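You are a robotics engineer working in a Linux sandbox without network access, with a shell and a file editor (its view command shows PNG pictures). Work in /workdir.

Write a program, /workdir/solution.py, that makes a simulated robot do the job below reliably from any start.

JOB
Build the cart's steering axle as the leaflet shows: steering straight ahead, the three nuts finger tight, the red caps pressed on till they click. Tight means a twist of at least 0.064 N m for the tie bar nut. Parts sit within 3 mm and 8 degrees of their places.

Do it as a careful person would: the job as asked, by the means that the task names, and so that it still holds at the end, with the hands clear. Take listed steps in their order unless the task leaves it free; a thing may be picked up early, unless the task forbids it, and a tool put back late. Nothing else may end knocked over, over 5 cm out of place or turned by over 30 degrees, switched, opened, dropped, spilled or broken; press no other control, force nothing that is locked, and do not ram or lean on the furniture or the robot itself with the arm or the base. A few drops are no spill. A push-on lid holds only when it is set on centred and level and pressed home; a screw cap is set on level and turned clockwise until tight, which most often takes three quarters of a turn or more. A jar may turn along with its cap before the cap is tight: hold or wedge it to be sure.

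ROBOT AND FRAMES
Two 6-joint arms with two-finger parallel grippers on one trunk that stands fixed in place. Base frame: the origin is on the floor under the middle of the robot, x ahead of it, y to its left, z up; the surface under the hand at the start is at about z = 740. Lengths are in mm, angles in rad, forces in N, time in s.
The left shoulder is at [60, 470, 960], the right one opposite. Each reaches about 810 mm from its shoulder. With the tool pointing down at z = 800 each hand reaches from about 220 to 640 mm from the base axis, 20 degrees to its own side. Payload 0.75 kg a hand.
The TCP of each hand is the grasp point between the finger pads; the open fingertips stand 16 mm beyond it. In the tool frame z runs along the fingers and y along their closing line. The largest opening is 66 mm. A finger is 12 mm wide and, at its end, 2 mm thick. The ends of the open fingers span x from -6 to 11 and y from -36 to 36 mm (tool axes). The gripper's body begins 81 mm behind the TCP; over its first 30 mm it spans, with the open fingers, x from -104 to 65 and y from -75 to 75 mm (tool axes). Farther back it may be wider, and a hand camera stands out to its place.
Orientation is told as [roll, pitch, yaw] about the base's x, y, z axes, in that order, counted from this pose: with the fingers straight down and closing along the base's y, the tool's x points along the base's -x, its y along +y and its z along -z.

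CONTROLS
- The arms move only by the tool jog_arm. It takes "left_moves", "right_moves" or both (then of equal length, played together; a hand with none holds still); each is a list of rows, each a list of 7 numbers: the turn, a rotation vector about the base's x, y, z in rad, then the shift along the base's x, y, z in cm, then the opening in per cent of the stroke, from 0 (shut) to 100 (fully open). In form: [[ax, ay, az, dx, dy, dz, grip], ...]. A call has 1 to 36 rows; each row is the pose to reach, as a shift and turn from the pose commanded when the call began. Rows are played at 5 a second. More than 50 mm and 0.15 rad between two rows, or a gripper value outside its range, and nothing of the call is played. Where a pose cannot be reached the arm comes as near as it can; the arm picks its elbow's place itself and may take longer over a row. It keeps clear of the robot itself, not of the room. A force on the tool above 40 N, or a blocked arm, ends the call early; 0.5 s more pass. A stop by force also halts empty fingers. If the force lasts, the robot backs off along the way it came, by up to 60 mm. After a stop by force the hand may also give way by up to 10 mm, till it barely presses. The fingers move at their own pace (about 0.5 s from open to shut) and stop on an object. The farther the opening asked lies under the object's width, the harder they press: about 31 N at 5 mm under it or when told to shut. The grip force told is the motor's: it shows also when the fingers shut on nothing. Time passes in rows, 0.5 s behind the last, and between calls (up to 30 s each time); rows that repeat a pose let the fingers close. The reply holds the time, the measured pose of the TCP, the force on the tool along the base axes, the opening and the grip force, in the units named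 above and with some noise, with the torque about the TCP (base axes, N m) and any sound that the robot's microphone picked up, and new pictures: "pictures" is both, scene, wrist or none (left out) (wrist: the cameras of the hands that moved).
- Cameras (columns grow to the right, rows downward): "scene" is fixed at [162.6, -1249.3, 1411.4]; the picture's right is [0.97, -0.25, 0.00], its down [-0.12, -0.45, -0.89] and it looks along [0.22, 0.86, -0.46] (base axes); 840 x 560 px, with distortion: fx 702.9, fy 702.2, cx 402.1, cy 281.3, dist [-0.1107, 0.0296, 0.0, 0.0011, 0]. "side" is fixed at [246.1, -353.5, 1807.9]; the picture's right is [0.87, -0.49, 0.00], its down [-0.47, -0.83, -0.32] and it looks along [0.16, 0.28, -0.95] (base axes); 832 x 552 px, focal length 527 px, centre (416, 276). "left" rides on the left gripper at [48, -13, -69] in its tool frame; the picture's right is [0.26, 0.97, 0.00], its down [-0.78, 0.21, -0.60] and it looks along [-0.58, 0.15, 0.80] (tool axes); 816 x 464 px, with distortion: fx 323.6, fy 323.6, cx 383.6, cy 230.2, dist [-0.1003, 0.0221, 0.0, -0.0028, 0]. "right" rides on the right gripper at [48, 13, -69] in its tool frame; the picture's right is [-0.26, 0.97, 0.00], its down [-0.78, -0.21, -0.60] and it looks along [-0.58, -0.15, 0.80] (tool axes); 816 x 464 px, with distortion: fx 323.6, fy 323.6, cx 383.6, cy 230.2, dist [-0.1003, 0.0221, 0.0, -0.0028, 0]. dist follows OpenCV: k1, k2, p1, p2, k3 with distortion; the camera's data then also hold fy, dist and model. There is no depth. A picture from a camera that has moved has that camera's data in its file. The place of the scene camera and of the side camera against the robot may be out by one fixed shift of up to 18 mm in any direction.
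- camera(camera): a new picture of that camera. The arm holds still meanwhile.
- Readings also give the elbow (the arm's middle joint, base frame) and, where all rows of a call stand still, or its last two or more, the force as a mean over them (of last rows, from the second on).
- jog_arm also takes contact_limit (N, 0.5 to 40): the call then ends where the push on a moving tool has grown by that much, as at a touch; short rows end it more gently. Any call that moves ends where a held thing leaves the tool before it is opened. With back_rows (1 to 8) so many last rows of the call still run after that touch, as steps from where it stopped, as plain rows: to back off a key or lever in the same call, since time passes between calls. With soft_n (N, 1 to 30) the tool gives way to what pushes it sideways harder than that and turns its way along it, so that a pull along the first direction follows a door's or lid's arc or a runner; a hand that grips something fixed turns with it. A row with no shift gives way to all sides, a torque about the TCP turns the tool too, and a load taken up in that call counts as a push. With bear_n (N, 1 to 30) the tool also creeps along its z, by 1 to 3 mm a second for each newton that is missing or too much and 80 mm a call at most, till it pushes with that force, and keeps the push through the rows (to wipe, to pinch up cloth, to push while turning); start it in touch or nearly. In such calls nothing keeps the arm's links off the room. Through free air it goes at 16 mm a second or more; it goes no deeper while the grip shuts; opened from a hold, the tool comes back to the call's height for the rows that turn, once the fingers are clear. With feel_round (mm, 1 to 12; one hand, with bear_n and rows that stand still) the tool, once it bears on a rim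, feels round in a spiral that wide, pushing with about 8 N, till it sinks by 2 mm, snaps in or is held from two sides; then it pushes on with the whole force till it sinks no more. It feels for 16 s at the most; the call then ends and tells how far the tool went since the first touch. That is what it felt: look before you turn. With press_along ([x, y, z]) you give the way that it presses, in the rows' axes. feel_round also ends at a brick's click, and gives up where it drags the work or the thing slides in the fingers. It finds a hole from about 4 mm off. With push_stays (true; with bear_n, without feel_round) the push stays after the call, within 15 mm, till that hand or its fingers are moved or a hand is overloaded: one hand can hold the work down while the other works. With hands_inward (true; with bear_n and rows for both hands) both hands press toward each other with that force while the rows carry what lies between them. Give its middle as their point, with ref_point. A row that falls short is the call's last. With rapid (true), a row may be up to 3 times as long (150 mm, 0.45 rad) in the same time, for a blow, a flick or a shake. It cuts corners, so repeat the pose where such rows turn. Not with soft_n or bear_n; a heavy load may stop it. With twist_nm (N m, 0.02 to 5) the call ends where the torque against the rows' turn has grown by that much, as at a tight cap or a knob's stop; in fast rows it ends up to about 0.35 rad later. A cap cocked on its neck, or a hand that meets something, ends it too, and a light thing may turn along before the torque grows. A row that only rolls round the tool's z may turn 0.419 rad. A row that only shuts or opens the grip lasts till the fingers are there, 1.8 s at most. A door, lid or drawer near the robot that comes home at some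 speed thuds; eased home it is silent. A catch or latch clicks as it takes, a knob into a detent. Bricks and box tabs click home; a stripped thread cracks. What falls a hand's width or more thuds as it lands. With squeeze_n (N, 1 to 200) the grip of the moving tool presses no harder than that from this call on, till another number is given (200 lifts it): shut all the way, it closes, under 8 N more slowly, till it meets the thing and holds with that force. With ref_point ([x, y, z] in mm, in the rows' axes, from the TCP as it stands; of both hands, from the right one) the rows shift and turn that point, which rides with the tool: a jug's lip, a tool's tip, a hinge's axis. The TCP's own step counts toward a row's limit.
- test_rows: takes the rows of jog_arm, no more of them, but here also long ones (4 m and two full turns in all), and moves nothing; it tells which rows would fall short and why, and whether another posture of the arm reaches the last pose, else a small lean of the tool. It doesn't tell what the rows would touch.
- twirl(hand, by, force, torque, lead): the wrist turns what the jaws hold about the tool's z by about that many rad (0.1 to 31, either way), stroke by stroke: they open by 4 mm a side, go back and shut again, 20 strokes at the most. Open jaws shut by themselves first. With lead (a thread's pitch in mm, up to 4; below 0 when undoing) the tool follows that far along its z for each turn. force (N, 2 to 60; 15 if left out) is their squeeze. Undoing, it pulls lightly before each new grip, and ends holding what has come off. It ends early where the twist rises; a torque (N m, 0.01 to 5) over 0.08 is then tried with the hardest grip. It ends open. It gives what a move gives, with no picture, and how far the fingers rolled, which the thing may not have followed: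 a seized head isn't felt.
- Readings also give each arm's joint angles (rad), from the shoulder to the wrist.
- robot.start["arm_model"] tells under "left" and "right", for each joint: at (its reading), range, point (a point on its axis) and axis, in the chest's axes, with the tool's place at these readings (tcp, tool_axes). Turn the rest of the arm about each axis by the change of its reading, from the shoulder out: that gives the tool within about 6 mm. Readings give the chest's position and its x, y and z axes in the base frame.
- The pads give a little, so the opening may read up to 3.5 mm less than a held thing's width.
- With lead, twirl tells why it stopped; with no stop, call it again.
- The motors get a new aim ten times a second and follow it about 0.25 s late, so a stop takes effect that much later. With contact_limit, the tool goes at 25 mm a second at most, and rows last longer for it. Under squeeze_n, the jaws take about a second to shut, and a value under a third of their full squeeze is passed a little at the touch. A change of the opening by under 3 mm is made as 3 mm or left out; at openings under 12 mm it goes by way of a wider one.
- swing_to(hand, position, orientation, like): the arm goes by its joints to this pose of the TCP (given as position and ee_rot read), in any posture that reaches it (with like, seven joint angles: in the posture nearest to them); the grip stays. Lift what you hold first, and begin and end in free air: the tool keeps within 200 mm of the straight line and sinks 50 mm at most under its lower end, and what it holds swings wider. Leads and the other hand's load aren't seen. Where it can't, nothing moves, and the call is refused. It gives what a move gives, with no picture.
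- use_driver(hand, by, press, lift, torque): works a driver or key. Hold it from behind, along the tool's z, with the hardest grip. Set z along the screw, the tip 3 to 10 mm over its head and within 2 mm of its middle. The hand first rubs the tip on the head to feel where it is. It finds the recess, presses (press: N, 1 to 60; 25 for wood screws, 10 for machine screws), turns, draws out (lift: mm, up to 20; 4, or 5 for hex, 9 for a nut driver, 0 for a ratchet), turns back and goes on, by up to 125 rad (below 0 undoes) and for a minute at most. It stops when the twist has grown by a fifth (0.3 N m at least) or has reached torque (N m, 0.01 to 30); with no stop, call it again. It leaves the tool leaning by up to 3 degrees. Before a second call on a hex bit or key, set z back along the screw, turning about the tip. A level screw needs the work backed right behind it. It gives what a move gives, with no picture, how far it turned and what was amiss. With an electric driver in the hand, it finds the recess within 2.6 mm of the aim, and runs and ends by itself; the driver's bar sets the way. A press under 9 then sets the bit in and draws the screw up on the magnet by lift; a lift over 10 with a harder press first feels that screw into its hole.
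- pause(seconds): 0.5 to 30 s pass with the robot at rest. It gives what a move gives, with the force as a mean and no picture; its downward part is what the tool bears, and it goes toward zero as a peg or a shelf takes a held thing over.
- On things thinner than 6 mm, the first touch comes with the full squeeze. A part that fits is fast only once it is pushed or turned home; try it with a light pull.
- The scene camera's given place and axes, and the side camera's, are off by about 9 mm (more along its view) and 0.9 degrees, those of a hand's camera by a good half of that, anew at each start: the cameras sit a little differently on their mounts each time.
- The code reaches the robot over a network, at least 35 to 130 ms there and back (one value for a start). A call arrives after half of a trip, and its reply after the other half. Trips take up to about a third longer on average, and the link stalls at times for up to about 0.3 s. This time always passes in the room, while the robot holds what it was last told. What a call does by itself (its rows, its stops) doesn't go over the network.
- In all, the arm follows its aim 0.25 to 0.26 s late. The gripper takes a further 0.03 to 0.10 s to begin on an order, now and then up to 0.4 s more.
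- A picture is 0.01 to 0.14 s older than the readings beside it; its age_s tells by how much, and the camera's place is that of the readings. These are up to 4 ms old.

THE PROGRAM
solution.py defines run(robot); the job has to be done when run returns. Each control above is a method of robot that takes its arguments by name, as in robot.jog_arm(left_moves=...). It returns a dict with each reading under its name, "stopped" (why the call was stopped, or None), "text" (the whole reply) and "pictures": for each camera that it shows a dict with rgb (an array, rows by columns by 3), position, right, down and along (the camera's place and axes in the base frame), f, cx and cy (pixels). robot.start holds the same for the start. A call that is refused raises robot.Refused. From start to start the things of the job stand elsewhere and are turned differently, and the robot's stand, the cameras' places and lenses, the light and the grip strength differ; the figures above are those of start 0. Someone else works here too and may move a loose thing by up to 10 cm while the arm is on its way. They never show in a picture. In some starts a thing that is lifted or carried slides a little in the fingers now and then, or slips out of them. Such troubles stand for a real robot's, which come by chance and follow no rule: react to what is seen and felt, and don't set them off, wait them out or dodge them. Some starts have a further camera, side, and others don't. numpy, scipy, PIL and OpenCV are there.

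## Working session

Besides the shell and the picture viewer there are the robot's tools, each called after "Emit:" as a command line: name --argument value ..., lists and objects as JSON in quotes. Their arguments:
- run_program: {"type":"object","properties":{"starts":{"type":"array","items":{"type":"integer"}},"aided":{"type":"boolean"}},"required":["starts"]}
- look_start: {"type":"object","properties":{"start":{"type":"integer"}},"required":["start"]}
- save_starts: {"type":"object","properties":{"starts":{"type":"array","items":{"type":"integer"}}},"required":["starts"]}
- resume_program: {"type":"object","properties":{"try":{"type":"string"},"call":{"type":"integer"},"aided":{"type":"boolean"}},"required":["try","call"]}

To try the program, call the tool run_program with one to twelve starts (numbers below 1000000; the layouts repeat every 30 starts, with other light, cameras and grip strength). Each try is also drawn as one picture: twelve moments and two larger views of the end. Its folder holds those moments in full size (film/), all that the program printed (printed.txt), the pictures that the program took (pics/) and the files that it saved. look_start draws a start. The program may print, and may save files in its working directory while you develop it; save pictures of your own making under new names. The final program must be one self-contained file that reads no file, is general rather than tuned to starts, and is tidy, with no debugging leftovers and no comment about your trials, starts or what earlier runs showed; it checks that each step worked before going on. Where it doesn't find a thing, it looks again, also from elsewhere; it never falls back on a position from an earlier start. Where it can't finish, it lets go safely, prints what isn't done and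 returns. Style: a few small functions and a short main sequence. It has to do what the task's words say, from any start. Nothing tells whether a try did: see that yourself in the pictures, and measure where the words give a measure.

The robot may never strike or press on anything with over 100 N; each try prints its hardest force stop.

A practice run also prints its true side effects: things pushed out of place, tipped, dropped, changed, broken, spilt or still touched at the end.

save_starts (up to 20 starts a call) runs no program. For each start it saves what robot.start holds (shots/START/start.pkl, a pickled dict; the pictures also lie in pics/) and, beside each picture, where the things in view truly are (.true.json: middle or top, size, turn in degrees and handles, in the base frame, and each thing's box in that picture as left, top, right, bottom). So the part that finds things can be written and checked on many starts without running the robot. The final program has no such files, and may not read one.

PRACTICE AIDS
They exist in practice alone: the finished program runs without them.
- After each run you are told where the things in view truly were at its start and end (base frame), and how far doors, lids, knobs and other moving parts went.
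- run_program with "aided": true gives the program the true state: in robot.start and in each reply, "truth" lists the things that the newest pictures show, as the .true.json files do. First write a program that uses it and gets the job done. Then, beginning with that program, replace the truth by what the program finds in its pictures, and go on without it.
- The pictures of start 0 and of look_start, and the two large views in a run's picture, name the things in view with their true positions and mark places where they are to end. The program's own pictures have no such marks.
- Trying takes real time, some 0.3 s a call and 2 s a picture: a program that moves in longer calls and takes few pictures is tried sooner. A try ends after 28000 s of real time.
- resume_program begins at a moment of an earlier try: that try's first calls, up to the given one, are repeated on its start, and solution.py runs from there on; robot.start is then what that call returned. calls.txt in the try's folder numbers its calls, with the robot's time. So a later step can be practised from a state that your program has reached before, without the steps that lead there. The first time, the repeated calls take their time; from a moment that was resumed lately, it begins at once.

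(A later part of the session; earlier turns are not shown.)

```bash
cd /workdir; cat src/f_*.py
```

```text
# ---------------------------------------------------------------- finding the parts

class Part:
    def __init__(self, kind, T):
        self.kind, self.pose, self.seat, self.fast = kind, T, None, False

    @property
    def middle(self):
        return carry(self.pose, self.kind.middle)

    @property
    def tilt(self):
        return angle_between(self.pose[:3, 2], Z)


def disc(radius):
    return cv2.getStructuringElement(cv2.MORPH_ELLIPSE, (2 * max(1, round(radius)) + 1,) * 2)


class Relief:
    """The height of a scene over a grid."""
    CELL, CORNER, SHAPE = 1.5, np.array([-260.0, -760.0]), (500, 1014)

    def __init__(self, scene, base=None):
        self.heights = np.full(self.SHAPE, TABLE_TOP, 'f4') if base is None else base.heights.copy()
        self.grown = {0: self.heights}
        for solids, T in scene:
            for solid in solids:
                cells = self.cells(carry(T, solid.corners))
                region = tuple(slice(low, high + 1) for low, high in zip(cells.min(1), cells.max(1)))
                ground = np.mgrid[region].reshape(2, -1).T * self.CELL + self.CORNER
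                eye = np.r_[ground.mean(0), 1e5]
                rays = unit(np.c_[ground, np.zeros(len(ground))] - eye)
                tops = eye[2] + rays[:, 2] * cast(eye, rays, [([solid], T)])[0]
                self.heights[region] = np.maximum(self.heights[region], tops.reshape(self.heights[region].shape))

    def cells(self, points):
        cells = ((points[..., :2] - self.CORNER) / self.CELL).round().astype(int)
        return np.moveaxis(cells.clip(0, np.array(self.SHAPE) - 1), -1, 0)

    def under(self, points, margin=0):
        """The greatest height within a margin of each point."""
        if margin not in self.grown:
            self.grown[margin] = cv2.dilate(self.heights, disc(margin / self.CELL))
        return self.grown[margin][tuple(self.cells(points))]

    def clearance(self, points, margin=0):
        return (points[..., 2] - self.under(points, margin)).min(-1)


JIG_RELIEF = Relief([(JIG[1:], np.eye(4))])
SCREEN = np.mgrid[-1.5:1.6:0.024, -0.8:0.8:0.024].transpose(1, 2, 0)


class Patch:
    """The piece of a picture round a place, as evidence for colours: 1 for, -1 against, 0 if explained or hidden."""
    SIZE = 101

    def __init__(self, view, middle, radius, scene):
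        self.eye, self.distance, self.scale = view.eye, norm(middle - view.eye), (self.SIZE - 1) / 2 / radius
        self.axes = righting(view.eye - middle)
        grid = (np.mgrid[:self.SIZE, :self.SIZE].reshape(2, -1).T - self.SIZE // 2) / self.scale
        points = middle + grid @ self.axes[:2]
        far, met = cast(view.eye, unit(points - view.eye), scene + view.fingers)
        self.far, self.met = (a.reshape(self.SIZE, -1) for a in (far, met))
        pixels = view.pixels(points).reshape(self.SIZE, -1, 2)
        self.inside = view.inside(pixels) & (norm(view.flat(points), axis=1) < 1.8).reshape(self.SIZE, -1)
        self.stretch = norm(points - view.eye, axis=1).reshape(self.SIZE, -1) / self.distance
        self.channels, self.images, self.wood = view.colours(pixels), {}, np.isin(self.met, list(WOOD_COLOURS))
        around = self.channels[:, self.wood & self.inside & (self.channels[0] > 50)]
        self.hue = np.median(around / around[0], 1) if around.shape[1] > 1000 else None

    def judged(self, colour):
        """The channels as a colour's test needs them: evened for glare and shade on the wood round about, which it may resemble."""
        if self.hue is None or colour not in WOOD_HUES:
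            return self.channels
        channels = self.channels * (WOOD_HUES[colour] / self.hue).clip(0.8, 1.35)[:, None, None]
        mirrored = (colour in ('white', 'rim')) & ndimage.binary_erosion(self.wood, iterations=3)
        return channels * np.where(mirrored, (90 / channels[0].clip(20)).clip(1), 1)

    def evidence(self, colour):
        if colour not in self.images:
            image = TESTS[colour](*self.judged(colour)).clip(-1, 1)
            alike = np.isin(self.met, [colour, 'paper', 'hand', 'mirror', ''] + LOOKALIKES.get(colour, []))
            image = np.where(cv2.dilate(alike.astype('u1'), disc(1.5 * self.scale)), image.clip(None, 0), image)
            closed = cv2.morphologyEx((image > 0).astype('u1'), cv2.MORPH_CLOSE, disc(self.scale * (6 if colour == 'brass' else 1)))
            image = np.where(ndimage.binary_fill_holes(closed), image.clip(0.7), image)
            self.images[colour] = cv2.GaussianBlur(image.astype('f4'), (0, 0), 0.8)
        return self.images[colour]

    def project(self, points):
        """The cells that points fall on, and whether they can be seen."""
        local = (points - self.eye) @ self.axes.T
        cells = (local[..., :2] * (self.distance * self.scale / (-local[..., 2:]).clip(1)) + self.SIZE / 2).astype(int)
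        within = ((cells >= 0) & (cells < self.SIZE)).all(-1)
        cells = tuple(np.moveaxis(cells.clip(0, self.SIZE - 1), -1, 0))
        return cells, within & self.inside[cells] & (self.far[cells] > self.stretch[cells] * -local[..., 2] - 8)

    def vote(self, colour, points, areas):
        """The evidence over the area that each set of surface patches covers, and that area."""
        cells, seen = self.project(points)
        covered = (areas @ self.axes[2]).clip(0)
        if colour in ('white', 'rim'):
            covered *= (unit(areas)[..., 2] * 2 + (0.7 if colour == 'white' else -0.3)).clip(0, 1)
        return (self.evidence(colour)[cells] * seen * covered).sum(-1), (covered * np.where(seen, 1, 0.3)).sum(-1)


def agreement(kind, poses, patches):
    """For each pose, the area over which the pictures agree with a part's colours less that where they do not, and its area."""
    total = np.zeros((2, len(poses)))
    for colour, points, areas in kind.marks:
        points, areas = carry(poses, points), areas @ np.swapaxes(poses[:, :3, :3], 1, 2)
        total += np.sum([patch.vote(colour, points, areas) for patch in patches], 0)
    return total


def posed(kind, middles, rotations):
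    return pose(middles - rotations @ kind.middle, rotations)


def rested(kind, poses, relief):
    return shifted(poses, -relief.clearance(carry(poses, kind.skin))[..., None] * Z)


def search(kind, guess, spread, tilts, patches, relief):
    """The pose near a guessed middle, at rest with about one of these tilts, that agrees best with the pictures."""
    random, count = np.random.default_rng(0), 500 if kind.turns > 1 else 2500
    first, last = random.uniform(-np.pi, np.pi, (2, count)) * (0.07 if kind is LEAFLET else 1)
    rotations = Rotation.from_euler('ZYZ', np.c_[first, random.choice(tilts, count), last]).as_matrix()
    poses = rested(kind, posed(kind, guess + random.normal(0, spread / 2, (count, 3)), rotations), relief)
    shift, angle, free = spread / 3, 0.35, Z if len(tilts) == 1 else 1
    for _ in range(9):
        overlap, area = agreement(kind, poses, patches)
        afloat = abs(relief.clearance(carry(poses, kind.skin)))
        best = poses[np.argsort(0.025 * afloat.clip(0, 8) * area.mean() - overlap)[:20]]
        shift, angle, children = shift * 0.7, angle * 0.72, best[(random.random(200) ** 2 * 20).astype(int)]
        middles = carry(children, [kind.middle])[:, 0] + random.normal(0, shift, (200, 3)) * (1, 1, 0.5)
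        children = posed(kind, middles, turn(random.normal(0, angle, (200, 3)) * free) @ children[:, :3, :3])
        floating = 0 if len(tilts) == 1 else 80
        poses = np.concatenate([best, children[:floating], rested(kind, children[floating:], relief)])
    return best[0]


def fit_edges(bodies, views, scene, spread, reaches):
    """Fits the values that place some bodies to their edges. Gives the values and the share of the edges that fits."""
    values = np.zeros(len(spread))
    for reach in reaches:
        placed = bodies(values)
        edges = [(view, rank, view.edges(*body, scene + placed, reach)) for view in views for rank, body in enumerate(placed)]

        def misses(values):
            placed = bodies(values)
            return np.concatenate([view.misses(found, placed[rank][1]) for view, rank, found in edges])
        values = solve(misses, values, 0, np.maximum(spread, 1e-4), max(reach / 3, 0.6), 5)[0]
    return values, np.exp(-misses(values) ** 2).sum() / max(sum(len(found[0]) for *_, found in edges), 12)


def refine(kind, T, views, scene, spread, reaches, frame=None):
    """Fits a part's pose, free by a spread of shifts and turns in a frame. Gives it and the share of its edges that fits."""
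    frame = pose(carry(T, kind.middle)) if frame is None else frame
    own = inverse(frame) @ T
    change, share = fit_edges(lambda six: [(kind.solids, frame @ nudge(six) @ own)], views, scene, spread, reaches)
    return frame @ nudge(change) @ own, share


def flipped(kind, T):
    return T @ pose(Z * kind.height, turn(X * np.pi))


def hollowness(T, views):
    """How much darker the middle of a cap's lower face looks than its rim, in the views that show that face."""
    values = []
    for view in views:
        if unit(T[:3, 3] - view.eye) @ T[:3, 2] > 0.25:
            rings = np.array([np.c_[circle(0, 0, radius), np.zeros(32)] for radius in (4.5, 8.6)])
            inner, outer = view.colours(view.pixels(carry(T, rings)))[0]
            values.append(1 - np.percentile(inner, 25) / max(np.median(outer), 1))
    return values


def right_way_round(kind, T, views):
    """Settles which end of a round part is which."""
    other = flipped(kind, T)
    if kind is CAP:
        votes = [value - 0.2 for value in hollowness(T, views)] + [0.2 - value for value in hollowness(other, views)]
        return T if sum(votes) >= 0 else other
    return other if kind.even and T[2, 2] < 0 else T


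def squared(kind, T):
    """The same pose of a round part with its y axis level, or of the tie bar with its ends as they are fitted."""
    if kind is TIE_BAR:
        return T @ pose(rotation=turn(Z * np.pi * (T[0, 0] < 0)))
    return T @ pose(rotation=turn(Z * np.arctan2(T[2, 1], T[2, 0] + 1e-6))) if kind.turns > 6 else T


def propped(kind, T, relief):
    """Whether there is something that a part at this pose could lean on."""
    points = carry(T, kind.skin)
    return relief.under(points, 3).max() - relief.under(points).min() > 2 and kind is not TIE_BAR


def locate(kind, guess, spread, views, scene, relief):
    """A part's pose near a guessed middle, how well it agrees with the pictures (up to 1) and how much of them it explains."""
    patches, found = [Patch(view, guess, kind.radius + 1.5 * spread, scene) for view in views], []
    for tilts in kind.rests + [kind.slants]:
        level = len(tilts) == 1
        T = search(kind, guess, spread, tilts, patches, relief)
        spreads = [3, 3, 0.4, 0, 0, 0.3] if level else [3, 3, 1.5] + [3 / kind.radius] * 3
        T, share = refine(kind, T, views, scene, spreads, (5, 3, 2) if kind.turns > 1 else (12, 6, 3, 2))
        overlap, area = agreement(kind, T[None], patches)[:, 0]
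        if level or propped(kind, T, relief):
            found.append((T, overlap / max(area, 1), max(overlap, 0) * (share + 0.3) * (1.1 if level else 1)))
        if found[0][1] < -0.3:
            break
    T, score, merit = max(found, key=lambda entry: entry[2])
    return squared(kind, right_way_round(kind, T, views)), score, merit


def sightings(colour, height, views, scene):
    """The places, most telling first, where the pictures show a colour that the scene does not explain."""
    heat = np.zeros(np.array(Relief.SHAPE) // 4 + 1)
    flat = np.mgrid[-1.5:1.6:0.008, -0.8:0.8:0.008].transpose(1, 2, 0)
    for view in views:
        pixels = view.distort(flat)
        shown = flat[(TESTS[colour](*view.colours(pixels)) > 0.3) & view.inside(pixels)]
        rays = view.rays(shown)
        far, keep = cast(view.eye, rays, scene + view.fingers)[0], True
        for aside in circle(0, 0, 0.01, 4):
            keep &= np.isin(cast(view.eye, view.rays(shown + aside), scene + view.fingers)[1], ['board', 'table']) & (far < 480)
        points = view.eye + rays[keep] * (far[keep] + height / rays[keep, 2])[:, None]
        own = np.zeros_like(heat)
        np.add.at(own, tuple(JIG_RELIEF.cells(points) // 4), (far[keep] * 0.008) ** 2)
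        heat += np.sqrt(ndimage.gaussian_filter(own, 4 if colour == 'black' else 1.2))
    peaks = np.argwhere((heat == ndimage.maximum_filter(heat, 5)) & (heat > 1))
    places = (peaks[np.argsort(-heat[tuple(peaks.T)])] * 4 + 1.5) * Relief.CELL + Relief.CORNER
    places = places[(places[:, 0] > -186) & (abs(places[:, 1] + 40) < 600)]
    return np.c_[places, JIG_RELIEF.under(places) + height]


def best_views(views, place, scene, count):
    """The nearest views that show a place, from different sides."""
    def shows(view):
        around = place + 10 * np.array([Z, X, -X, Y, -Y])
        far = cast(view.eye, unit(around + 6 * Z - view.eye), scene + view.fingers)[0]
        return view.inside(view.pixels(around), 5).all() and (far > norm(place - view.eye) - 30).sum() >= 4
    left, chosen = [view for view in views if shows(view)], []
    while left and len(chosen) < count:
        chosen.append(min(left, key=lambda view: norm(view.eye - place) + sum(
            300 * max(0, 0.5 - angle_between(view.eye - place, other.eye - place)) for other in chosen)))
        left.remove(chosen[-1])
    return chosen


class Bench:
    """The jig and the parts that have been found."""
    WANTED = [(TIE_BAR, 1), (YOKE, 1), (LEFT_KNUCKLE, 1), (RIGHT_KNUCKLE, 1), (DRAWBAR_PIN, 1), (CAP, 3), (SPACER, 3),
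              (WASHER, 3), (COLLAR, 3), (NUT, 3)]

    def __init__(self, arms):
        self.arms, self.views, self.beam, self.lost = arms, [], Part(BEAM, np.eye(4)), np.zeros(3)
        self.parts = [Part(LEAFLET, pose((205, -80, 0)))]

    def of(self, kind):
        return [part for part in self.parts if part.kind is kind]

    @property
    def tied(self):
        return any(bar.seat for bar in self.of(TIE_BAR))

    def loose(self, kind):
        return [part for part in self.of(kind) if not part.seat]

    def occupant(self, kind, seat):
        return next((part for part in self.of(kind) if part.seat and norm(part.pose[:3, 3] - seat.pose[:3, 3]) < 20), None)

    def nearest_arm(self, place):
        return min(self.arms, key=lambda arm: norm(place - arm.shoulder) + 25 * arm.parked)

    def strike_off(self, part):
        self.parts.remove(part)
        self.lost = part.middle * (1, 1, 0)

    def scene(self, without=None):
        carried = [without] + [arm.load for arm in self.arms]
        return [(JIG, np.eye(4))] + [(part.kind.solids, part.pose) for part in self.parts if part not in carried]

    def relief(self, without=None):
        return Relief(self.scene(without)[1:], JIG_RELIEF)

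    def missing(self):
        return [kind for kind, count in self.WANTED if len(self.of(kind)) < count]

    def swing(self, link, angle):
        """Notes a link's angle, and with that the places of what rides on it or is tied to it."""
        fitted = [part for part in self.parts if part.seat]
        for part in fitted:
            if part is link or (self.tied and link.kind in LINKS and part.kind in LINKS):
                play = 0 if part is link else 0.02
                part.pose = pose(part.pose[:3, 3], turn(Z * np.clip(yaw_of(part.pose), angle - play, angle + play)))
        for part in fitted:
            part.pose = pose(part.seat.pose[:3, 3], part.pose[:3, :3])

    @contextlib.contextmanager
    def swung(self, link, angle):
        """Supposes for a while that a link stands at an angle."""
        poses = [part.pose for part in self.parts]
        self.swing(link, angle)
        yield
        for part, T in zip(self.parts, poses):
            part.pose = T

    def likeliest_angle(self, view, link, sweep):
        """The angle of a link, within a sweep of the last known, at which the axle looks most like a picture."""
        moving = [part for part in self.parts if part.seat and (link in (part, part.seat.host) or self.tied and part.kind not in (COLLAR, CAP))]
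        pixels = view.distort(SCREEN)
        shown, channels = view.inside(pixels), view.colours(pixels)
        rays = view.rays(SCREEN[shown])
        free = np.isinf(cast(view.eye, rays, view.fingers)[0])
        evidence = {colour: TESTS[colour](*channels)[shown][free].clip(-1, 1) for colour in ('black', 'brass', 'blue')}
        evidence |= dict.fromkeys([*WOODS, 'stand', 'white', 'red'], -evidence['black'])
        behind, ground = cast(view.eye, rays[free], [(JIG, np.eye(4))] + [(part.kind.solids, part.pose) for part in self.parts if part not in moving])

        def likeness(angle):
            with self.swung(link, angle):
                far, met = cast(view.eye, rays[free], [(part.kind.solids, part.pose) for part in moving])
            met = np.where(far < behind, met, ground)
            return sum(values[met == colour].sum() for colour, values in evidence.items()) - 40 * abs(angle - now)
        now, count = yaw_of(link.pose), round(sweep / 0.05)
        rough = max(now + 0.05 * np.arange(-count, count + 1), key=likeness)
        return max(rough + np.array([-0.017, 0, 0.017]), key=likeness)

    def track(self, view, host, sweep=0.15):
        """Measures how a host has swung, if it is a link. Gives the shift by which this view sees the whole axle displaced."""
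        if host.kind in LINKS:
            self.swing(host, self.likeliest_angle(view, host, sweep))
        angle = yaw_of(host.pose)

        def bodies(values):
            self.swing(host, angle + values[3])
            return [(part.kind.solids, shifted(part.pose, values[:3])) for part in [self.beam] + self.parts if part.seat or part is self.beam]
        scene = [(JIG[:1], np.eye(4))] + [(part.kind.solids, part.pose) for part in self.parts if not part.seat]
        values, share = fit_edges(bodies, [view], scene, [1, 1, 0.5, 0.05], (10, 5, 3, 2) if host.kind in LINKS else (5, 3, 2))
        self.swing(host, angle + values[3])
        say('track', host.kind.name, round(share, 2), values[:3], round(np.degrees(angle + values[3]), 1))  # dev
        event('track', host.kind, shifted(host.pose, values[:3]), [view], self.parts, self.parts.index(host) if host in self.parts else -1)  # dev
        return values[:3]

    def identify(self, kinds, place, spread, views):
        """The part of one of these kinds that the views show best at a place, and how well they agree with it."""
        scene, relief = self.scene(), self.relief()
        views = best_views(views, place, scene, 3)
        if len(views) < 2:
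            return None, -1
        T, score, _, kind = max(((*locate(kind, place, spread, views, scene, relief), kind) for kind in kinds), key=lambda entry: entry[2])
        say('identify', kind.name, place[:2].round(), carry(T, kind.middle).round(), round(score, 2), round(np.degrees(angle_between(T[:3, 2], Z))))  # dev
        on_leaflet = Relief(scene[1:2]).under(carry(T, kind.middle), 15) > TABLE_TOP
        return Part(kind, T), -1 if on_leaflet else score

    def admit(self, part):
        if part.kind in self.missing() and all(norm(part.middle - other.middle) > 10 for other in self.parts):
            self.parts.append(part)

    def take_stock(self, views, kinds):
        """Looks in these views for the parts that are missing. Doubtful finds count only for want of better ones."""
        for kind in kinds:
            doubtful, spread = [], 40 if kind.turns == 1 else 30 if kind is DRAWBAR_PIN else 12
            places = [(np.add(place, kind.middle), 6) for place in {TIE_BAR: [BAR_REST], WASHER: PEGS}.get(kind, [])]
            if kind in self.missing():
                places += [(place, spread) for place in sightings(kind.colour, 30 if kind is DRAWBAR_PIN else 5, views, self.scene())[:8]]
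            for place, spread in places:
                if kind in self.missing():
                    rivals = [rival for rival in self.missing() if rival is kind or (rival.colour == kind.colour and spread > 6)]
                    part, score = self.identify(rivals, place, spread, views)
                    if score > 0.45:
                        self.admit(part)
                    elif score > 0.15:
                        doubtful.append((score, part))
            for _, part in sorted(doubtful, key=lambda entry: -entry[0]):
                self.admit(part)

    def find_leaflet(self):
        guess, scene = LEAFLET.middle + (240, -30, 0), self.scene()[:1]
        views = [best_views(self.views, np.array([225.0, y, 10.0]), scene, 2) for y in (-300, -150, 0, 150, 250)]
        patches = [Patch(view, guess * (1, 1, 0) - 70 * X, 400, scene) for view in dict.fromkeys(sum(views, []))]
        self.of(LEAFLET)[0].pose = search(LEAFLET, guess, 130, [0], patches, Relief([]))
```

```bash
cd /workdir; cat src/g_*.py src/h_*.py
```

```text
# ---------------------------------------------------------------- moving about and looking

RAISE = np.array([0, -1.0, 0, 0, 1.0, 0])
PARKING = pose((250, 0, -10), DOWN)


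class Trouble(Exception):
    """A step did not go as it should, and may be tried again."""


class Stuck(Exception):
    """The job cannot be finished."""


def travel(bench, arm, goal, picture=False):
    """Takes the tool to a pose, over everything that stands between, once the other arm is out of the way."""
    for other in bench.arms:
        if other is not arm and not other.parked:
            park(bench, other)
    arm.aims.append(goal)
    hop(bench, arm, goal, picture)


def hop(bench, arm, goal, picture=False):
    relief, points = bench.relief(arm.load), arm.hand_points()
    way = np.linspace(arm.q, arm.joints(goal), 30)
    for lift in np.arange(0, 0.5, 0.02):
        if relief.clearance(carry(arm.tool(way + lift * RAISE), points), 9).min() > 16 and clears_deck(way + lift * RAISE).all():
            break
    if not arm.follow([way[0] + lift * RAISE, way[-1] + lift * RAISE, way[-1]] if lift else [way[-1]], picture=picture):
        raise Trouble(f'the {arm.hand} arm was stopped on its way')


def park(bench, arm):
    hop(bench, arm, shifted(PARKING, arm.shoulder))
    arm.parked = True


def look_at(bench, arm, place, distance, earlier=(), floor=45):
    """A picture of a place, with the hand turned otherwise than at the earlier tool poses."""
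    bearing = np.arctan2(*(place - arm.shoulder)[1::-1])
    angles = np.mgrid[bearing:bearing + 1, -0.6:0.31:0.15, -1.6:1.61:0.2].reshape(3, -1).T
    rotations = np.tile(Rotation.from_euler('ZYZ', angles).as_matrix() @ DOWN, (4, 1, 1))
    sights, further = rotations @ unit(np.array([-0.25, 0.1 * arm.side, 0.96])), np.repeat([1, 1.15, 1.35, 1.7], len(angles))
    tools = pose(place - sights * (distance * further)[:, None] - rotations @ arm.mount[:3, 3], rotations)
    cost = 4 * further + 2 * sights[:, 2] + 0.1 * norm(arm.joints(tools) - arm.q, axis=1) + arm.dislike(tools)
    for tool in earlier:
        apart = Rotation.from_matrix(rotations @ tool[:3, :3].T).magnitude()
        cost += np.exp(-apart / 0.5) + np.exp(-angle_between(sights, place - carry(tool, arm.mount[:3, 3])) / 0.3)
    clear = bench.relief(arm.load).clearance(carry(tools, arm.hand_points()), 18) > floor
    cost[~(clear & arm.reaches(tools))] = np.inf
    if np.isinf(cost.min()):
        raise Trouble(f'the {arm.hand} hand cannot look at {place.round()}')
    travel(bench, arm, tools[cost.argmin()], picture=True)
    return arm.look()


def find_jig(bench, arm):
    """Places the arm roughly against the jig. Gives a view of the beam and what was known of the arm's errors before."""
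    views, found = [], []
    for x, y in ((0, 0), (0, 40), (-60, 0), (60, 0), (0, -80), (0, 100)):
        views.append(look_at(bench, arm, np.array([x, y * arm.side, 0.0]), 320, [view.tool for view in views], 70))
        found.append((*find_beam(views[-1]), views[-1]))
        score, beam_pose, view = max(found, key=lambda entry: entry[0])
        if score > 0.6 or (score > 0.45 and len(views) > 2):
            prior = arm.errors - np.r_[beam_pose[:3, 3], np.zeros(15)]
            arm.errors[:3] = carry(inverse(beam_pose), arm.shoulder)
            arm.errors[3] -= yaw_of(beam_pose)
            return view, prior
    raise Stuck(f'the {arm.hand} camera does not find the beam')


def calibrate(bench, arm):
    """Learns the arm's errors from views of the jig, which then go on over this arm's half of the table."""
    view, prior = find_jig(bench, arm)
    views = [view]
    fit_errors(arm, views, prior, (20, 12, 7, 4))
    for x, y, distance in SURVEY:
        place = np.array([x, y * arm.side, 0.0])
        views.append(look_at(bench, arm, place, distance, [view.tool for view in views if view.aims_near(place)]))
        fit_errors(arm, views, prior, (20, 12, 7, 4) if len(views) < 5 else (10, 5))
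    if np.median(fit_errors(arm, views, prior, (3, 2.5))) < 0.4:
        raise Stuck(f"the {arm.hand} camera's pictures do not fit the jig")
    bench.views += views


SURVEY = [(0, 60, 280), (0, 100, 240), (40, 40, 260), (0, 130, 180), (0, 85, 180), (130, 150, 260), (-90, 160, 240), (-90, 180, 240),
          (140, 260, 260), (150, 400, 280), (120, 420, 280), (-60, 400, 260), (-60, 380, 260)]

# ---------------------------------------------------------------- planning grasps

PAD = np.array([3.4, 0, 13.0])
LEANS = np.arange(-24, 24) * np.pi / 24
YAWS = turn(Z * np.arange(8)[:, None] * np.pi / 4)
HOVER, ROOM, PLAY = 40.0, 12.0, 7.0
SPOTS = [np.array([x, y, 0.0]) for x in (-100, -72, 75, 105) for y in range(-360, 361, 40)]
ANGLES = np.linspace(-1.1, 1.1, 11)
SWEEP = np.vstack([carry(pose(Y * y, turn(Z * angle)), kind.skin)[:, :2] for kind, y in zip(LINKS, PINS) for angle in ANGLES])


class Seat:
    """Where a part belongs on another, how far over that place it has to start, and how far over it it is let go."""

    def __init__(self, host, place, rise, drop=0):
        self.host, self.place, self.rise, self.drop = host, place, rise, drop

    @property
    def pose(self):
        return pose(carry(self.host.pose, self.place))


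class Plan:
    """One carry: the hand, its poses at the grasp and at the release, the part's width and its pose at the release."""

    def __init__(self, cost, arm, tool, release=None, width=0, goal=None, final=False):
        self.cost, self.arm, self.tool, self.release = cost, arm, tool, release
        self.width, self.goal, self.final = width, goal, final


def cost_of(plan):
    return plan.cost


def links(bench):
    return [link for kind in LINKS for link in bench.of(kind)]


def swept(place, margin):
    """Whether the links come this near to a place as they swing."""
    return norm(SWEEP - place[:2], axis=1).min() < margin


@functools.cache
def grasps(kind):
    """Tool poses in the part's frame for each grip and lean, with their widths and costs.

    A grip at no height is taken with the fingertips' lowest corners on the ground.
    """
    points, closings, widths, costs = (np.array(column, float) for column in zip(*kind.grips))
    ahead = unit(np.cross(closings, -Z))
    rotations = np.stack([ahead, closings, np.cross(ahead, closings)], -1)[:, None] @ turn(Y * LEANS[:, None])
    low = 3 * (LEANS / 0.25).clip(-1, 1)
    corners = np.c_[PAD[0] - low, 0 * low, FINGERTIPS[0, 2] + (5 - abs(low)) * np.tan(abs(LEANS).clip(0, 1))]
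    pads = np.where(points[:, None, 2:] > 0, PAD, corners)
    return pose(points[:, None] - (rotations @ pads[..., None])[..., 0], rotations), widths, costs[:, None] + np.minimum(2 * LEANS ** 2, 1)


def access(arm, kind, T, relief, rise, room):
    """For each grasp on a part at this pose, its cost and the tool's pose, at the best of the part's turns."""
    own, widths, _ = grasps(kind)
    spins = pose(rotation=turn(Z * np.arange(kind.turns)[:, None] * 2 * np.pi / kind.turns))
    tools = (T @ spins)[:, None, None] @ own
    costs = np.full(tools.shape[:3], np.inf)
    for grip, width in enumerate(widths):
        able = (tools[:, grip, :, 2, 2] < -0.55) & (abs(tools[:, grip, :, 2, 1]) < 0.45)
        if able.any():
            able[able] = arm.reaches(tools[:, grip][able]) & arm.reaches(shifted(tools[:, grip][able], Z * rise))
        if able.any():
            costs[:, grip][able] = hand_cost(arm, tools[:, grip][able], width + room, relief)
    best = costs.argmin(0)
    return costs.min(0), np.take_along_axis(tools, best[None, ..., None, None], 0)[0]


def hand_cost(arm, tools, width, relief):
    """How awkward these poses are for an open hand: leaning, stretched out, twisted, close to things or with a flat view."""
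    points, q = carry(tools, hand_points(width)), arm.joints(tools)
    body = points[:, :len(BODY_SKIN)]
    cost = 6 * (1 + tools[:, 2, 2]) + 6 * tools[:, 2, 1] ** 2 + 0.1 * q[:, 5] ** 2 + 0.3 * q[:, 3] ** 2 + 3 * (0.85 - q[:, 2]).clip(0)
    cost += 0.5 * (unit(PAD - arm.mount[:3, 3]) @ tools[:, 2, :3].T).clip(None, -0.2) ** -2 - 0.5
    cost += 1.0 * (relief.clearance(points, 4.5) < -1) + 1.0 * (relief.clearance(body, 9) < 10) + arm.dislike(tools)
    return np.where((relief.clearance(points, 1.5) > -1) & (relief.clearance(body, 4.5) > 2), cost, np.inf)


def pair(arm, part, pick, put, slips=(0,), final=False):
    """The best plan with one grasp for both ends, or with leans that differ by a few steps for a tilted release."""
    _, widths, costs = grasps(part.kind)
    totals = np.array([pick[0] + costs + np.roll(put[0], -slip, 1) + 0.4 * slip ** 2 for slip in slips])
    slip, grip, lean = np.unravel_index(totals.argmin(), totals.shape)
    tool, release = pick[1][grip, lean], put[1][grip, (lean + slips[slip]) % len(LEANS)]
    return Plan(totals.min(), arm, tool, release, widths[grip], release @ inverse(tool) @ part.pose, final)


def free_places(bench, part, toward, rotations):
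    """The part's poses at free places on the board, those on its way toward a place first."""
    kind, relief = part.kind, bench.relief(part)
    spots = sorted(SPOTS, key=lambda spot: norm(spot - toward) + 0.6 * norm(spot - part.middle))
    poses = rested(kind, np.concatenate([posed(kind, spot, rotations) for spot in spots]), relief)
    points = carry(poses, kind.skin)
    return poses[(abs(relief.under(points, 18)) < 0.5).all(1) & (abs(relief.under(points)) < 0.5).all(1)]


def plan_carry(bench, part, seat, arms=None):
    """The best way to take a part to its seat, or else to a place on the board from which that is easier."""
    kind, around, relief = part.kind, bench.relief(), bench.relief(part)
    picks = {arm: access(arm, kind, part.pose, around, HOVER, ROOM) for arm in arms or bench.arms}
    puts = {arm: access(arm, kind, shifted(seat.pose, Z * seat.drop), relief, seat.rise + 10, PLAY) for arm in bench.arms}
    for costs, _ in puts.values():
        costs += (300 if kind is NUT else 5 * (kind.turns > 1)) * LEANS ** 2
    best = min((pair(arm, part, picks[arm], puts[arm], final=True) for arm in picks), key=cost_of)
    if best.cost < 3.5 or kind is TIE_BAR or all(np.isinf(costs).all() for costs, _ in picks.values()):
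        return best
    for rotations in [YAWS[:1] if kind.turns > 6 else YAWS] + [YAWS @ turn(Y * np.pi / 2)] * int(part.tilt > 1):
        relays = (plan_relay(part, stage, seat.drop, relief, picks, puts) for stage in free_places(bench, part, seat.pose[:3, 3], rotations)[:160])
        best = min([best, *itertools.islice((plan for plan in relays if np.isfinite(plan.cost)), 12)], key=cost_of)
        if np.isfinite(best.cost):
            break
    return best


def plan_relay(part, stage, drop, relief, picks, puts):
    """The best way to take a part to a pose on the board, with the cost of going on from there."""
    kind, slips = part.kind, range(-3, 4) if part.kind.turns > 1 else (0,)
    over = {arm: access(arm, kind, shifted(stage, Z * drop), relief, HOVER, ROOM) for arm in picks}
    plan = min((pair(arm, part, picks[arm], over[arm], slips) for arm in picks), key=cost_of)
    if np.isfinite(plan.cost):
        there = {arm: over[arm] if arm in over and not drop else access(arm, kind, stage, relief, HOVER, ROOM) for arm in puts}
        onward = min(pair(arm, part, there[arm], puts[arm]).cost for arm in puts)
        if stage[2, 2] < 0.5:
            upright = access(plan.arm, kind, pose(stage[:3, 3] * (1, 1, 0)), relief, HOVER, ROOM)
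            onward = min(onward, 5 + pair(plan.arm, part, there[plan.arm], upright, slips).cost)
        plan.cost += 2 + onward
    return plan


def grasp_cost(bench, part, relief):
    return min((access(arm, part.kind, part.pose, relief, HOVER, ROOM)[0] + grasps(part.kind)[2]).min() for arm in bench.arms)


def plan_uncovering(bench, part):
    """The link that hinders the grasp on a part and an angle at which it does so least, if there is such a link."""
    if not swept(part.middle, 70):
        return None
    best, least = None, grasp_cost(bench, part, bench.relief()) - 1.8
    for link in bench.of(YOKE) if bench.tied else [link for link in links(bench) if link.seat and norm(link.middle - part.middle) < 170]:
        for angle in ANGLES:
            with bench.swung(link, angle):
                relief = bench.relief()
            cost = grasp_cost(bench, part, relief) + 0.3 * abs(angle - yaw_of(link.pose))
            if cost < least:
                best, least = (link, angle), cost
    return best


def plan_haul(bench, part, goal, relief):
    """The best way to hold a part by its handle, from where it is to a goal in a relief, with no need to unwind the wrist between."""
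    handle, ends, plans = Part(part.kind.handle, part.pose), ((part.pose, bench.relief()), (goal, relief)), []
    for arm in bench.arms:
        pick, put = (access(arm, handle.kind, T, around, HOVER, ROOM) for T, around in ends)
        pick[0][abs(arm.joints(pick[1]) - arm.joints(put[1]))[..., 5] > np.pi] = np.inf
        plans.append(pair(arm, handle, pick, put))
    return min(plans, key=cost_of)


def plan_swing(bench, link, angle):
    """The best way to swing a link to an angle, or else part of the way. Gives the plan, the link to hold and its last angle."""
    options, way = [], angle - yaw_of(link.pose)
    for share in (1, 0.6, 0.3):
        for held in links(bench) if bench.tied else [link]:
            aim = yaw_of(held.pose) + share * way
            with bench.swung(held, aim):
                goal, relief = held.pose, bench.relief()
            plan = plan_haul(bench, held, goal, relief)
            plan.cost += 2 * (held is not link) + 10 * (1 - share)
            options.append((plan, held, aim))
            if plan.cost < 4:
                return options[-1]
    return min(options, key=lambda option: option[0].cost)


def plan_touch(bench, place):
    """The best way to reach a place high on the axle: with the hand upright, and the arm bent enough to move finely."""
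    plans, leans = [], np.arange(0, 0.7, 0.02)
    for arm in bench.arms:
        rotations = turn(Z * np.arctan2(*(place - arm.shoulder)[1::-1])) @ turn(-Y * leans[:, None]) @ DOWN
        tools = pose(place - rotations @ PAD, rotations)
        costs = leans + 0.5 * (0.9 - arm.joints(tools)[:, 2]).clip(0) + 10 * ~arm.reaches(shifted(tools, Z * 30))
        plans.append(Plan(costs.min(), arm, tools[costs.argmin()]))
    return min(plans, key=cost_of)


def handy_angle(bench, link):
    """The angle of a link at which a hand works well at its stud, with a liking for the angle that it has."""
    def cost(angle):
        place = link.pose[:3, 3] + turn(Z * angle) @ (LEVER, 0, 20)
        return plan_touch(bench, place).cost + 0.05 * (angle != now) + 0.03 * abs(angle) + 0.01 * abs(angle - now)
    now = yaw_of(link.pose)
    return min([now, *ANGLES], key=cost)
```

```bash
cd /workdir; cat src/i_*.py
```

```text
# ---------------------------------------------------------------- picking up and putting down

def examine(bench, part, views):
    """Takes a part's pose from fresh views, or strikes it off the bench if they do not show it."""
    T, score, _ = locate(part.kind, part.middle, 6 + part.kind.radius / 6, views, bench.scene(part), bench.relief(part))
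    say('examine', part.kind.name, round(score, 2), carry(T, part.kind.middle), 'moved', carry(T, part.kind.middle) - part.middle, 'tilt', round(np.degrees(angle_between(T[:3, 2], Z))))  # dev
    event('examine', part.kind, T, views, bench.parts, bench.parts.index(part))  # dev
    if score < (0 if part.kind.turns > 1 else 0.3):
        bench.strike_off(part)
        raise Trouble(f'the {part.kind.name} is not where it was seen')
    part.pose = T


def feasible(plan, part):
    if np.isinf(plan.cost):
        raise Trouble(f'no hand can take the {part.kind.name}')
    return plan


def approach(bench, part, seat):
    """Looks at a part from two sides, ending over it. Gives the plan to carry it."""
    plan = plan_carry(bench, part, seat)
    if np.isinf(plan.cost):
        arm = bench.nearest_arm(part.middle)
        first = look_at(bench, arm, part.middle, 150 + part.kind.radius, floor=12)
        examine(bench, part, [first, look_at(bench, arm, part.middle, 150 + part.kind.radius, [first.tool] * 2, 12)])
        plan = feasible(plan_carry(bench, part, seat), part)
    arm, hover = plan.arm, shifted(plan.tool, Z * HOVER)
    views = [look_at(bench, arm, part.middle, 125 + 0.6 * part.kind.radius, [hover] * 2, 12)]
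    arm.width = min(STROKE, plan.width + 30)
    travel(bench, arm, hover, picture=True)
    examine(bench, part, views + [arm.look()])
    plan = feasible(plan_carry(bench, part, seat, [arm]), part)
    say('plan', arm.hand, round(plan.cost, 1), plan.final, plan.goal[:3, 3], 'tilt', round(np.degrees(angle_between(plan.tool[:3, 2], -Z))))  # dev
    return plan


def take_hold(bench, part, plan):
    """Comes down on a part and shuts the fingers, which centre it between them."""
    arm, hover = plan.arm, shifted(plan.tool, Z * HOVER)
    arm.width = plan.width + ROOM
    if norm(gap(arm.tool(), hover) * (1, 1, 1, 60, 60, 60)) > 15:
        travel(bench, arm, hover)
    arm.slide(shifted(plan.tool, Z * 18))
    arm.slide(shifted(plan.tool, Z * 8))
    arm.slide(plan.tool, touch=True)
    say('at grasp', gap(plan.tool, arm.tool()) * [1, 1, 1, 57, 57, 57])  # dev
    arm.trim(plan.tool, tolerance=1.8, tries=2)
    if bench.relief(part).clearance(carry(plan.tool, hand_points(arm.width))) < 0.5:
        arm.slide(shifted(plan.tool, -3 * Z), touch=True)
    arm.grip(0)
    say('gripped', gap(plan.tool, arm.tool()) * [1, 1, 1, 57, 57, 57], arm.opening, 'of', plan.width)  # dev
    arm.load, arm.held = part, inverse(arm.tool()) @ part.pose
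    arm.held[1, 3] = (inverse(plan.tool) @ part.pose)[1, 3]


def pick_up(bench, part, plan):
    take_hold(bench, part, plan)
    if not plan.arm.holds(plan.width):
        let_go(plan.arm, max(plan.width, plan.arm.opening), HOVER)
        bench.strike_off(part)
        raise Trouble(f'the fingers have missed the {part.kind.name}')
    plan.arm.slide(shifted(plan.tool, Z * HOVER), picture=True)
    check_hold(bench, plan.arm, plan.width)


def pose_in_hand(kind, T, view, scene):
    """A held part's pose and the share of its edges that fits, allowing that it has slid or pivoted between the pads."""
    pad, best = view.tool @ pose(PAD), (T, -1)
    spread = [2, 0.6, 1.2, 0.02, 0.1 if kind is WASHER else 0.03, 0.02] if kind.turns > 1 else [2, 0.3, 1.5, 0.02, 0.06, 0.06]
    for rise, slide, pivot in itertools.product((0, 2.5, -2.5), (0, -2.5, 2.5), (0, -0.3, 0.3) if kind is WASHER else (0,)):
        found = refine(kind, pad @ nudge((slide, 0, rise, 0, pivot, 0)) @ inverse(pad) @ T, [view], scene, spread, (14, 8, 4, 2.5), pad)
        best = found if found[1] > best[1] + 0.12 else best
        if best[1] > 0.45:
            break
    return best


def check_hold(bench, arm, width):
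    """Makes sure that the part is in the hand, and measures how it lies there. Gives the share of its edges that fits."""
    view, kind = arm.look(), arm.load.kind
    if not arm.holds(width):
        raise Trouble(f'the {kind.name} is not between the fingers')
    T, share = pose_in_hand(kind, arm.carried, view, bench.scene())
    event('held', kind, T, [view], bench.parts, bench.parts.index(arm.load))  # dev
    held = inverse(arm.tool()) @ T
    say('in hand', round(share, 2), arm.opening, carry(held @ inverse(arm.held), PAD) - PAD, np.degrees(turn_of(held @ inverse(arm.held))))  # dev
    arm.held, arm.load.pose = held, T
    return share


def let_go(arm, width, rise):
    """Takes the load off the arm's springs, opens the fingers and lifts the hand for a picture."""
    arm.slack = np.zeros(6)
    arm.follow([arm.q], touch=True)
    if arm.load is not None:
        arm.load.pose, arm.load = arm.carried, None
    arm.grip(width + PLAY)
    arm.rise(rise, picture=True)


def lower(arm, goal, **options):
    """Moves the held part straight to a pose. Gives how far from it the part stays."""
    arm.slide(goal @ inverse(arm.held), **options)
    return arm.carried[:3, 3] - goal[:3, 3]


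def set_down(bench, arm, goal, width):
    part, goal = arm.load, rested(arm.load.kind, goal, bench.relief())
    travel(bench, arm, shifted(goal, Z * 25) @ inverse(arm.held))
    lower(arm, shifted(goal, Z * 6))
    lower(arm, shifted(goal, -Z), touch=True)
    say('set down', gap(goal, arm.carried) * [1, 1, 1, 57, 57, 57])  # dev
    let_go(arm, width, HOVER)
    examine(bench, part, [arm.look()])


def seek(bench, kind):
    """Looks for a missing part, first round where the last one went missing and then over the whole table."""
    near = bench.nearest_arm(bench.lost)
    sweep = [(arm, np.array([x, y * arm.side, 0.0]), 0.8 * distance) for arm in sorted(bench.arms, key=lambda arm: arm is not near)
             for x, y, distance in SURVEY[::-1]]
    views = []
    for arm, place, distance in [(near, bench.lost, distance) for distance in (220, 220, 260, 150)] + sweep:
        with contextlib.suppress(Trouble):
            views.append(look_at(bench, arm, place, distance, [view.tool for view in views if view.aims_near(place)], 25))
        if len(views) % 2 == 0:
            bench.take_stock(views[-6:], [kind])
        if kind not in bench.missing():
            return
    if not bench.loose(kind):
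        raise Stuck(f'no {kind.name} is to be found')


def recover(bench, seat=None):
    """After trouble: lays down what a hand still holds, and strikes off what it has lost, unless that is in its seat."""
    for arm in bench.arms:
        part = arm.load
        if part is not None:
            part.pose = arm.carried
            arm.rise(max(10, PIN_TOP + 15 - part.pose[2, 3]), picture=True)
            if arm.opening > 8:
                lay_aside(bench, arm)
                continue
            arm.load = None
            if seat and norm((part.pose - seat.pose)[:2, 3]) < 12:
                check_seat(bench, arm, part, seat)
            else:
                bench.strike_off(part)


def lay_aside(bench, arm):
    part = arm.load
    poses = pose([BAR_REST]) if part.kind is TIE_BAR else free_places(bench, part, part.middle, YAWS @ part.pose[:3, :3])[:200]
    tools = shifted(poses, Z * 8) @ inverse(arm.held)
    costs = hand_cost(arm, tools, arm.opening + PLAY, bench.relief()).clip(0, 100)
    costs += 1000 * ~(arm.reaches(shifted(tools, -8 * Z)) & arm.reaches(shifted(tools, Z * HOVER)))
    set_down(bench, arm, poses[costs.argmin()], arm.opening)


# ---------------------------------------------------------------- fitting parts

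def likeliest(tried):
    """The offset from the sighted place at which a pin most likely is, given those at which it was not."""
    offsets = np.mgrid[-4:4.1:0.25, -4:4.1:0.25, 0:1].reshape(3, -1).T
    odds = np.exp(-(norm(offsets, axis=1) / 2.6) ** 2)
    for offset in tried:
        odds *= 1 - 0.7 * np.exp(-(norm((offsets - offset)[:, :2], axis=1) / 1.8) ** 2)
    return offsets[odds.argmax()]


def line_up(bench, plan, seat, aside):
    """Looks at the held part and its host, and holds it just over its pin. Gives its pose in the seat as the camera sees that."""
    arm = plan.arm
    lower(arm, pose(seat.pose[:3, 3] + aside + Z * (seat.rise + 8), plan.goal[:3, :3]), picture=True)
    check_hold(bench, arm, plan.width)
    if angle_between(arm.held[2, :3], plan.release[:3, 2] @ plan.goal[:3, :3]) > 0.45:
        raise Trouble(f'the {arm.load.kind.name} has turned between the fingers')
    shift = bench.track(arm.look(), seat.host)
    goal = pose(seat.pose[:3, 3] + shift, plan.goal[:3, :3])
    lower(arm, shifted(goal, aside + Z * (seat.rise + 3.5)))
    arm.trim(shifted(goal, aside + Z * (seat.rise + 3)), arm.held, 0.8)
    say('lined up', aside[:2], gap(goal, arm.carried) * [1, 1, 1, 57, 57, 57])  # dev
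    return goal


def offers(bench, plan, seat, depth):
    """Lowers the held part on its pin again and again, round about the sighted place. Yields its pose in the seat and its miss."""
    arm, tried = plan.arm, []
    travel(bench, arm, shifted(plan.goal, Z * (seat.rise + 20)) @ inverse(arm.held))
    for _ in range(12):
        aside = likeliest(tried)
        goal = line_up(bench, plan, seat, aside)
        aim, thin = shifted(goal, aside + Z * (seat.rise - depth)), arm.load.kind is WASHER
        lower(arm, aim, touch=True, picture=thin)
        say('threading', gap(goal, arm.carried) * [1, 1, 1, 57, 57, 57], 'rise', seat.rise, arm.reply[arm.hand + '_force'])  # dev
        fits = not thin or check_hold(bench, arm, plan.width) > 0.3 and arm.load.tilt < 0.3
        miss = (arm.carried - aim)[:3, 3]
        if fits:
            yield goal, miss
        tried.append(aside + miss)
        arm.rise(14)
    raise Trouble(f'the {arm.load.kind.name} does not go on its pin')


def slide_down(arm, goal):
    """Takes a part that is started on its pin down to its seat, pushing harder and rocking it where it binds."""
    stalls = 0
    while stalls < 6:
        start = arm.carried[2, 3] - goal[2, 3]
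        if start < (2.5 if stalls < 2 else 5):
            return
        over, rock = max(start - 16, -2.5 - 2 * min(stalls, 3)), turn(Z * 1.9 * stalls) @ X * 0.025 * (stalls > 1)
        left = over + lower(arm, pose(goal[:3, 3] + Z * over, turn(rock) @ goal[:3, :3]), touch=True)[2]
        say('down', stalls, gap(goal, arm.carried) * [1, 1, 1, 57, 57, 57], arm.reply[arm.hand + '_force'])  # dev
        stalls += left > start - 4
    raise Trouble(f'the {arm.load.kind.name} sticks on its pin')


def brass_beside(view, place):
    """The share of the places just beside a stud that look like brass."""
    side = unit(np.cross(place - view.eye, Z))
    points = place + np.array([[Z * z + side * aside for aside in (-5.8, -5, 5, 5.8)] for z in (-3, -1, 1, 3)])
    return (TESTS['brass'](*view.colours(view.pixels(points))) > 0).mean()


def seat_score(bench, part, view):
    """How well a picture agrees with a part lying in its seat."""
    shift, scene = bench.track(view, part if part.kind in LINKS else part.seat.host, 0.3), bench.scene(part)
    if part.kind is NUT:
        say('seat nut', brass_beside(view, carry(part.seat.host.pose, (LEVER, 0, NUT_START - 1)) + shift))  # dev
        return brass_beside(view, carry(part.seat.host.pose, (LEVER, 0, NUT_START - 1)) + shift) - 0.3
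    height, reaches = (1, (5, 3, 2)) if part.kind is WASHER else (4, (12, 6, 3, 2))
    T, share = refine(part.kind, shifted(part.pose, shift), [view], scene, [0.5, 0.5, height, 0.01, 0.01, 0.01], reaches, part.seat.pose)
    overlap, area = agreement(part.kind, T[None], [Patch(view, part.middle, part.kind.radius + 15, scene)])[:, 0]
    say('seat', part.kind.name, round(overlap / max(area, 1), 2), round(share, 2), T[:3, 3] - shift - part.seat.pose[:3, 3])  # dev
    event('seat', part.kind, T, [view], bench.parts, bench.parts.index(part))  # dev
    return min(overlap / max(area, 1), 4 * share - 1.25 if part.kind is WASHER else 1)


def check_seat(bench, arm, part, seat):
    """Makes sure, from several sides if need be, that a part that has left the hand lies in its seat and not on top of its pin."""
    part.pose, part.seat = pose(seat.pose[:3, 3], righting(part.pose[:3, 2]) @ part.pose[:3, :3]), seat
    views = [arm.look()]
    scores = [seat_score(bench, part, views[-1])]
    for distance in (190, 150, 230):
        if max(scores) < 0.1:
            views.append(look_at(bench, arm, part.middle, distance + 0.5 * part.kind.radius, [view.tool for view in views], 20))
            scores.append(seat_score(bench, part, views[-1]))
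    if max(scores) < -0.2:
        part.pose, part.seat = shifted(part.pose, Z * seat.rise), None
        examine(bench, part, views[-3:])
        if norm((part.pose - seat.pose)[:3, 3]) > 3:
            raise Trouble(f'the {part.kind.name} is not in its seat')
        part.seat = seat


def slide_on(bench, plan, seat):
    """Slides the held part down its pin or stud."""
    arm, part = plan.arm, plan.arm.load
    goal = next(goal for goal, miss in offers(bench, plan, seat, 8) if miss[2] < 3.8 and norm(miss[:2]) < 4)
    slide_down(arm, shifted(goal, Z * seat.drop))
    let_go(arm, plan.width, max(seat.rise + 10, HOVER))
    check_seat(bench, arm, part, seat)


def draw_near(bench, bar, seat):
    """Draws the tie bar along its rests, if that makes for a much better grip."""
    def cost(T):
        lying, bar.pose = bar.pose, T
        carrying, bar.pose = plan_carry(bench, bar, seat).cost, lying
        return carrying + (0 if T is lying else 2 + plan_haul(bench, bar, T, relief).cost / 4)
    relief = bench.relief(bar)
    goal = min([bar.pose] + [pose(np.add(BAR_REST, (-10, 40 * arm.side, 0))) for arm in bench.arms], key=cost)
    if goal is not bar.pose:
        arm = plan_haul(bench, bar, goal, relief).arm
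        examine(bench, bar, [look_at(bench, arm, carry(bar.pose, Y * 70 * arm.side), 230)])
        plan = feasible(plan_haul(bench, bar, goal, relief), bar)
        take_hold(bench, bar, plan)
        plan.arm.slide(plan.release)
        plan.arm.trim(plan.release, tolerance=12)
        let_go(plan.arm, plan.width + 5, HOVER)
        bar.pose = goal


def move_aside(bench, part):
    """Takes a loose part to a place on the board where the links do not come."""
    for _ in range(3):
        spots = [T[:3, 3] for T in free_places(bench, part, part.middle, YAWS[:1]) if not swept(T[:3, 3], 45)]
        seat = min((Seat(bench.beam, spot, HOVER) for spot in spots[:4]), key=lambda seat: plan_carry(bench, part, seat).cost, default=None)
        if seat is None or not swept(part.middle, 25 if part.kind is DRAWBAR_PIN else 40):
            return
        plan = approach(bench, part, seat)
        pick_up(bench, part, plan)
        set_down(bench, plan.arm, plan.release @ plan.arm.held, plan.width)


def uncover(bench, part, seat):
    """Swings a link off a part that lies under it. If the seat swings too, the part is first brought out into the open."""
    swing = plan_uncovering(bench, part)
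    if swing:
        say('uncover', part.kind.name, part.middle, swing[0].kind.name, swing[1])  # dev
        stands_at(bench, *swing, 0.1)
        if swing[0] is seat.host or bench.tied:
            move_aside(bench, part)
            raise Trouble(f'the {part.kind.name} lay under the steering')


def fit(bench, kind, seat, method=slide_on):
    """Fetches a part of this kind, by way of the board if need be, and fits it. Gives the part in the seat."""
    recover(bench, seat)
    for _ in range(5):
        if bench.occupant(kind, seat):
            return bench.occupant(kind, seat)
        mark(bench, kind.name)  # dev
        if kind in bench.missing():
            seek(bench, kind)
        perched = [part for part in bench.loose(kind) if norm((part.pose - seat.pose)[:3, 3] - Z * seat.rise) < 9]
        part = min(perched or bench.loose(kind), key=lambda part: plan_carry(bench, part, seat).cost)
        if kind is TIE_BAR:
            draw_near(bench, part, seat)
        elif kind.turns > 1 and not perched:
            uncover(bench, part, seat)
        plan = approach(bench, part, seat)
        pick_up(bench, part, plan)
        if plan.final:
            plan.goal = shifted(plan.goal, -Z * seat.drop)
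            method(bench, plan, seat)
        else:
            set_down(bench, plan.arm, plan.release @ plan.arm.held, plan.width)
    raise Trouble(f'the {kind.name} has not come to its seat')
```

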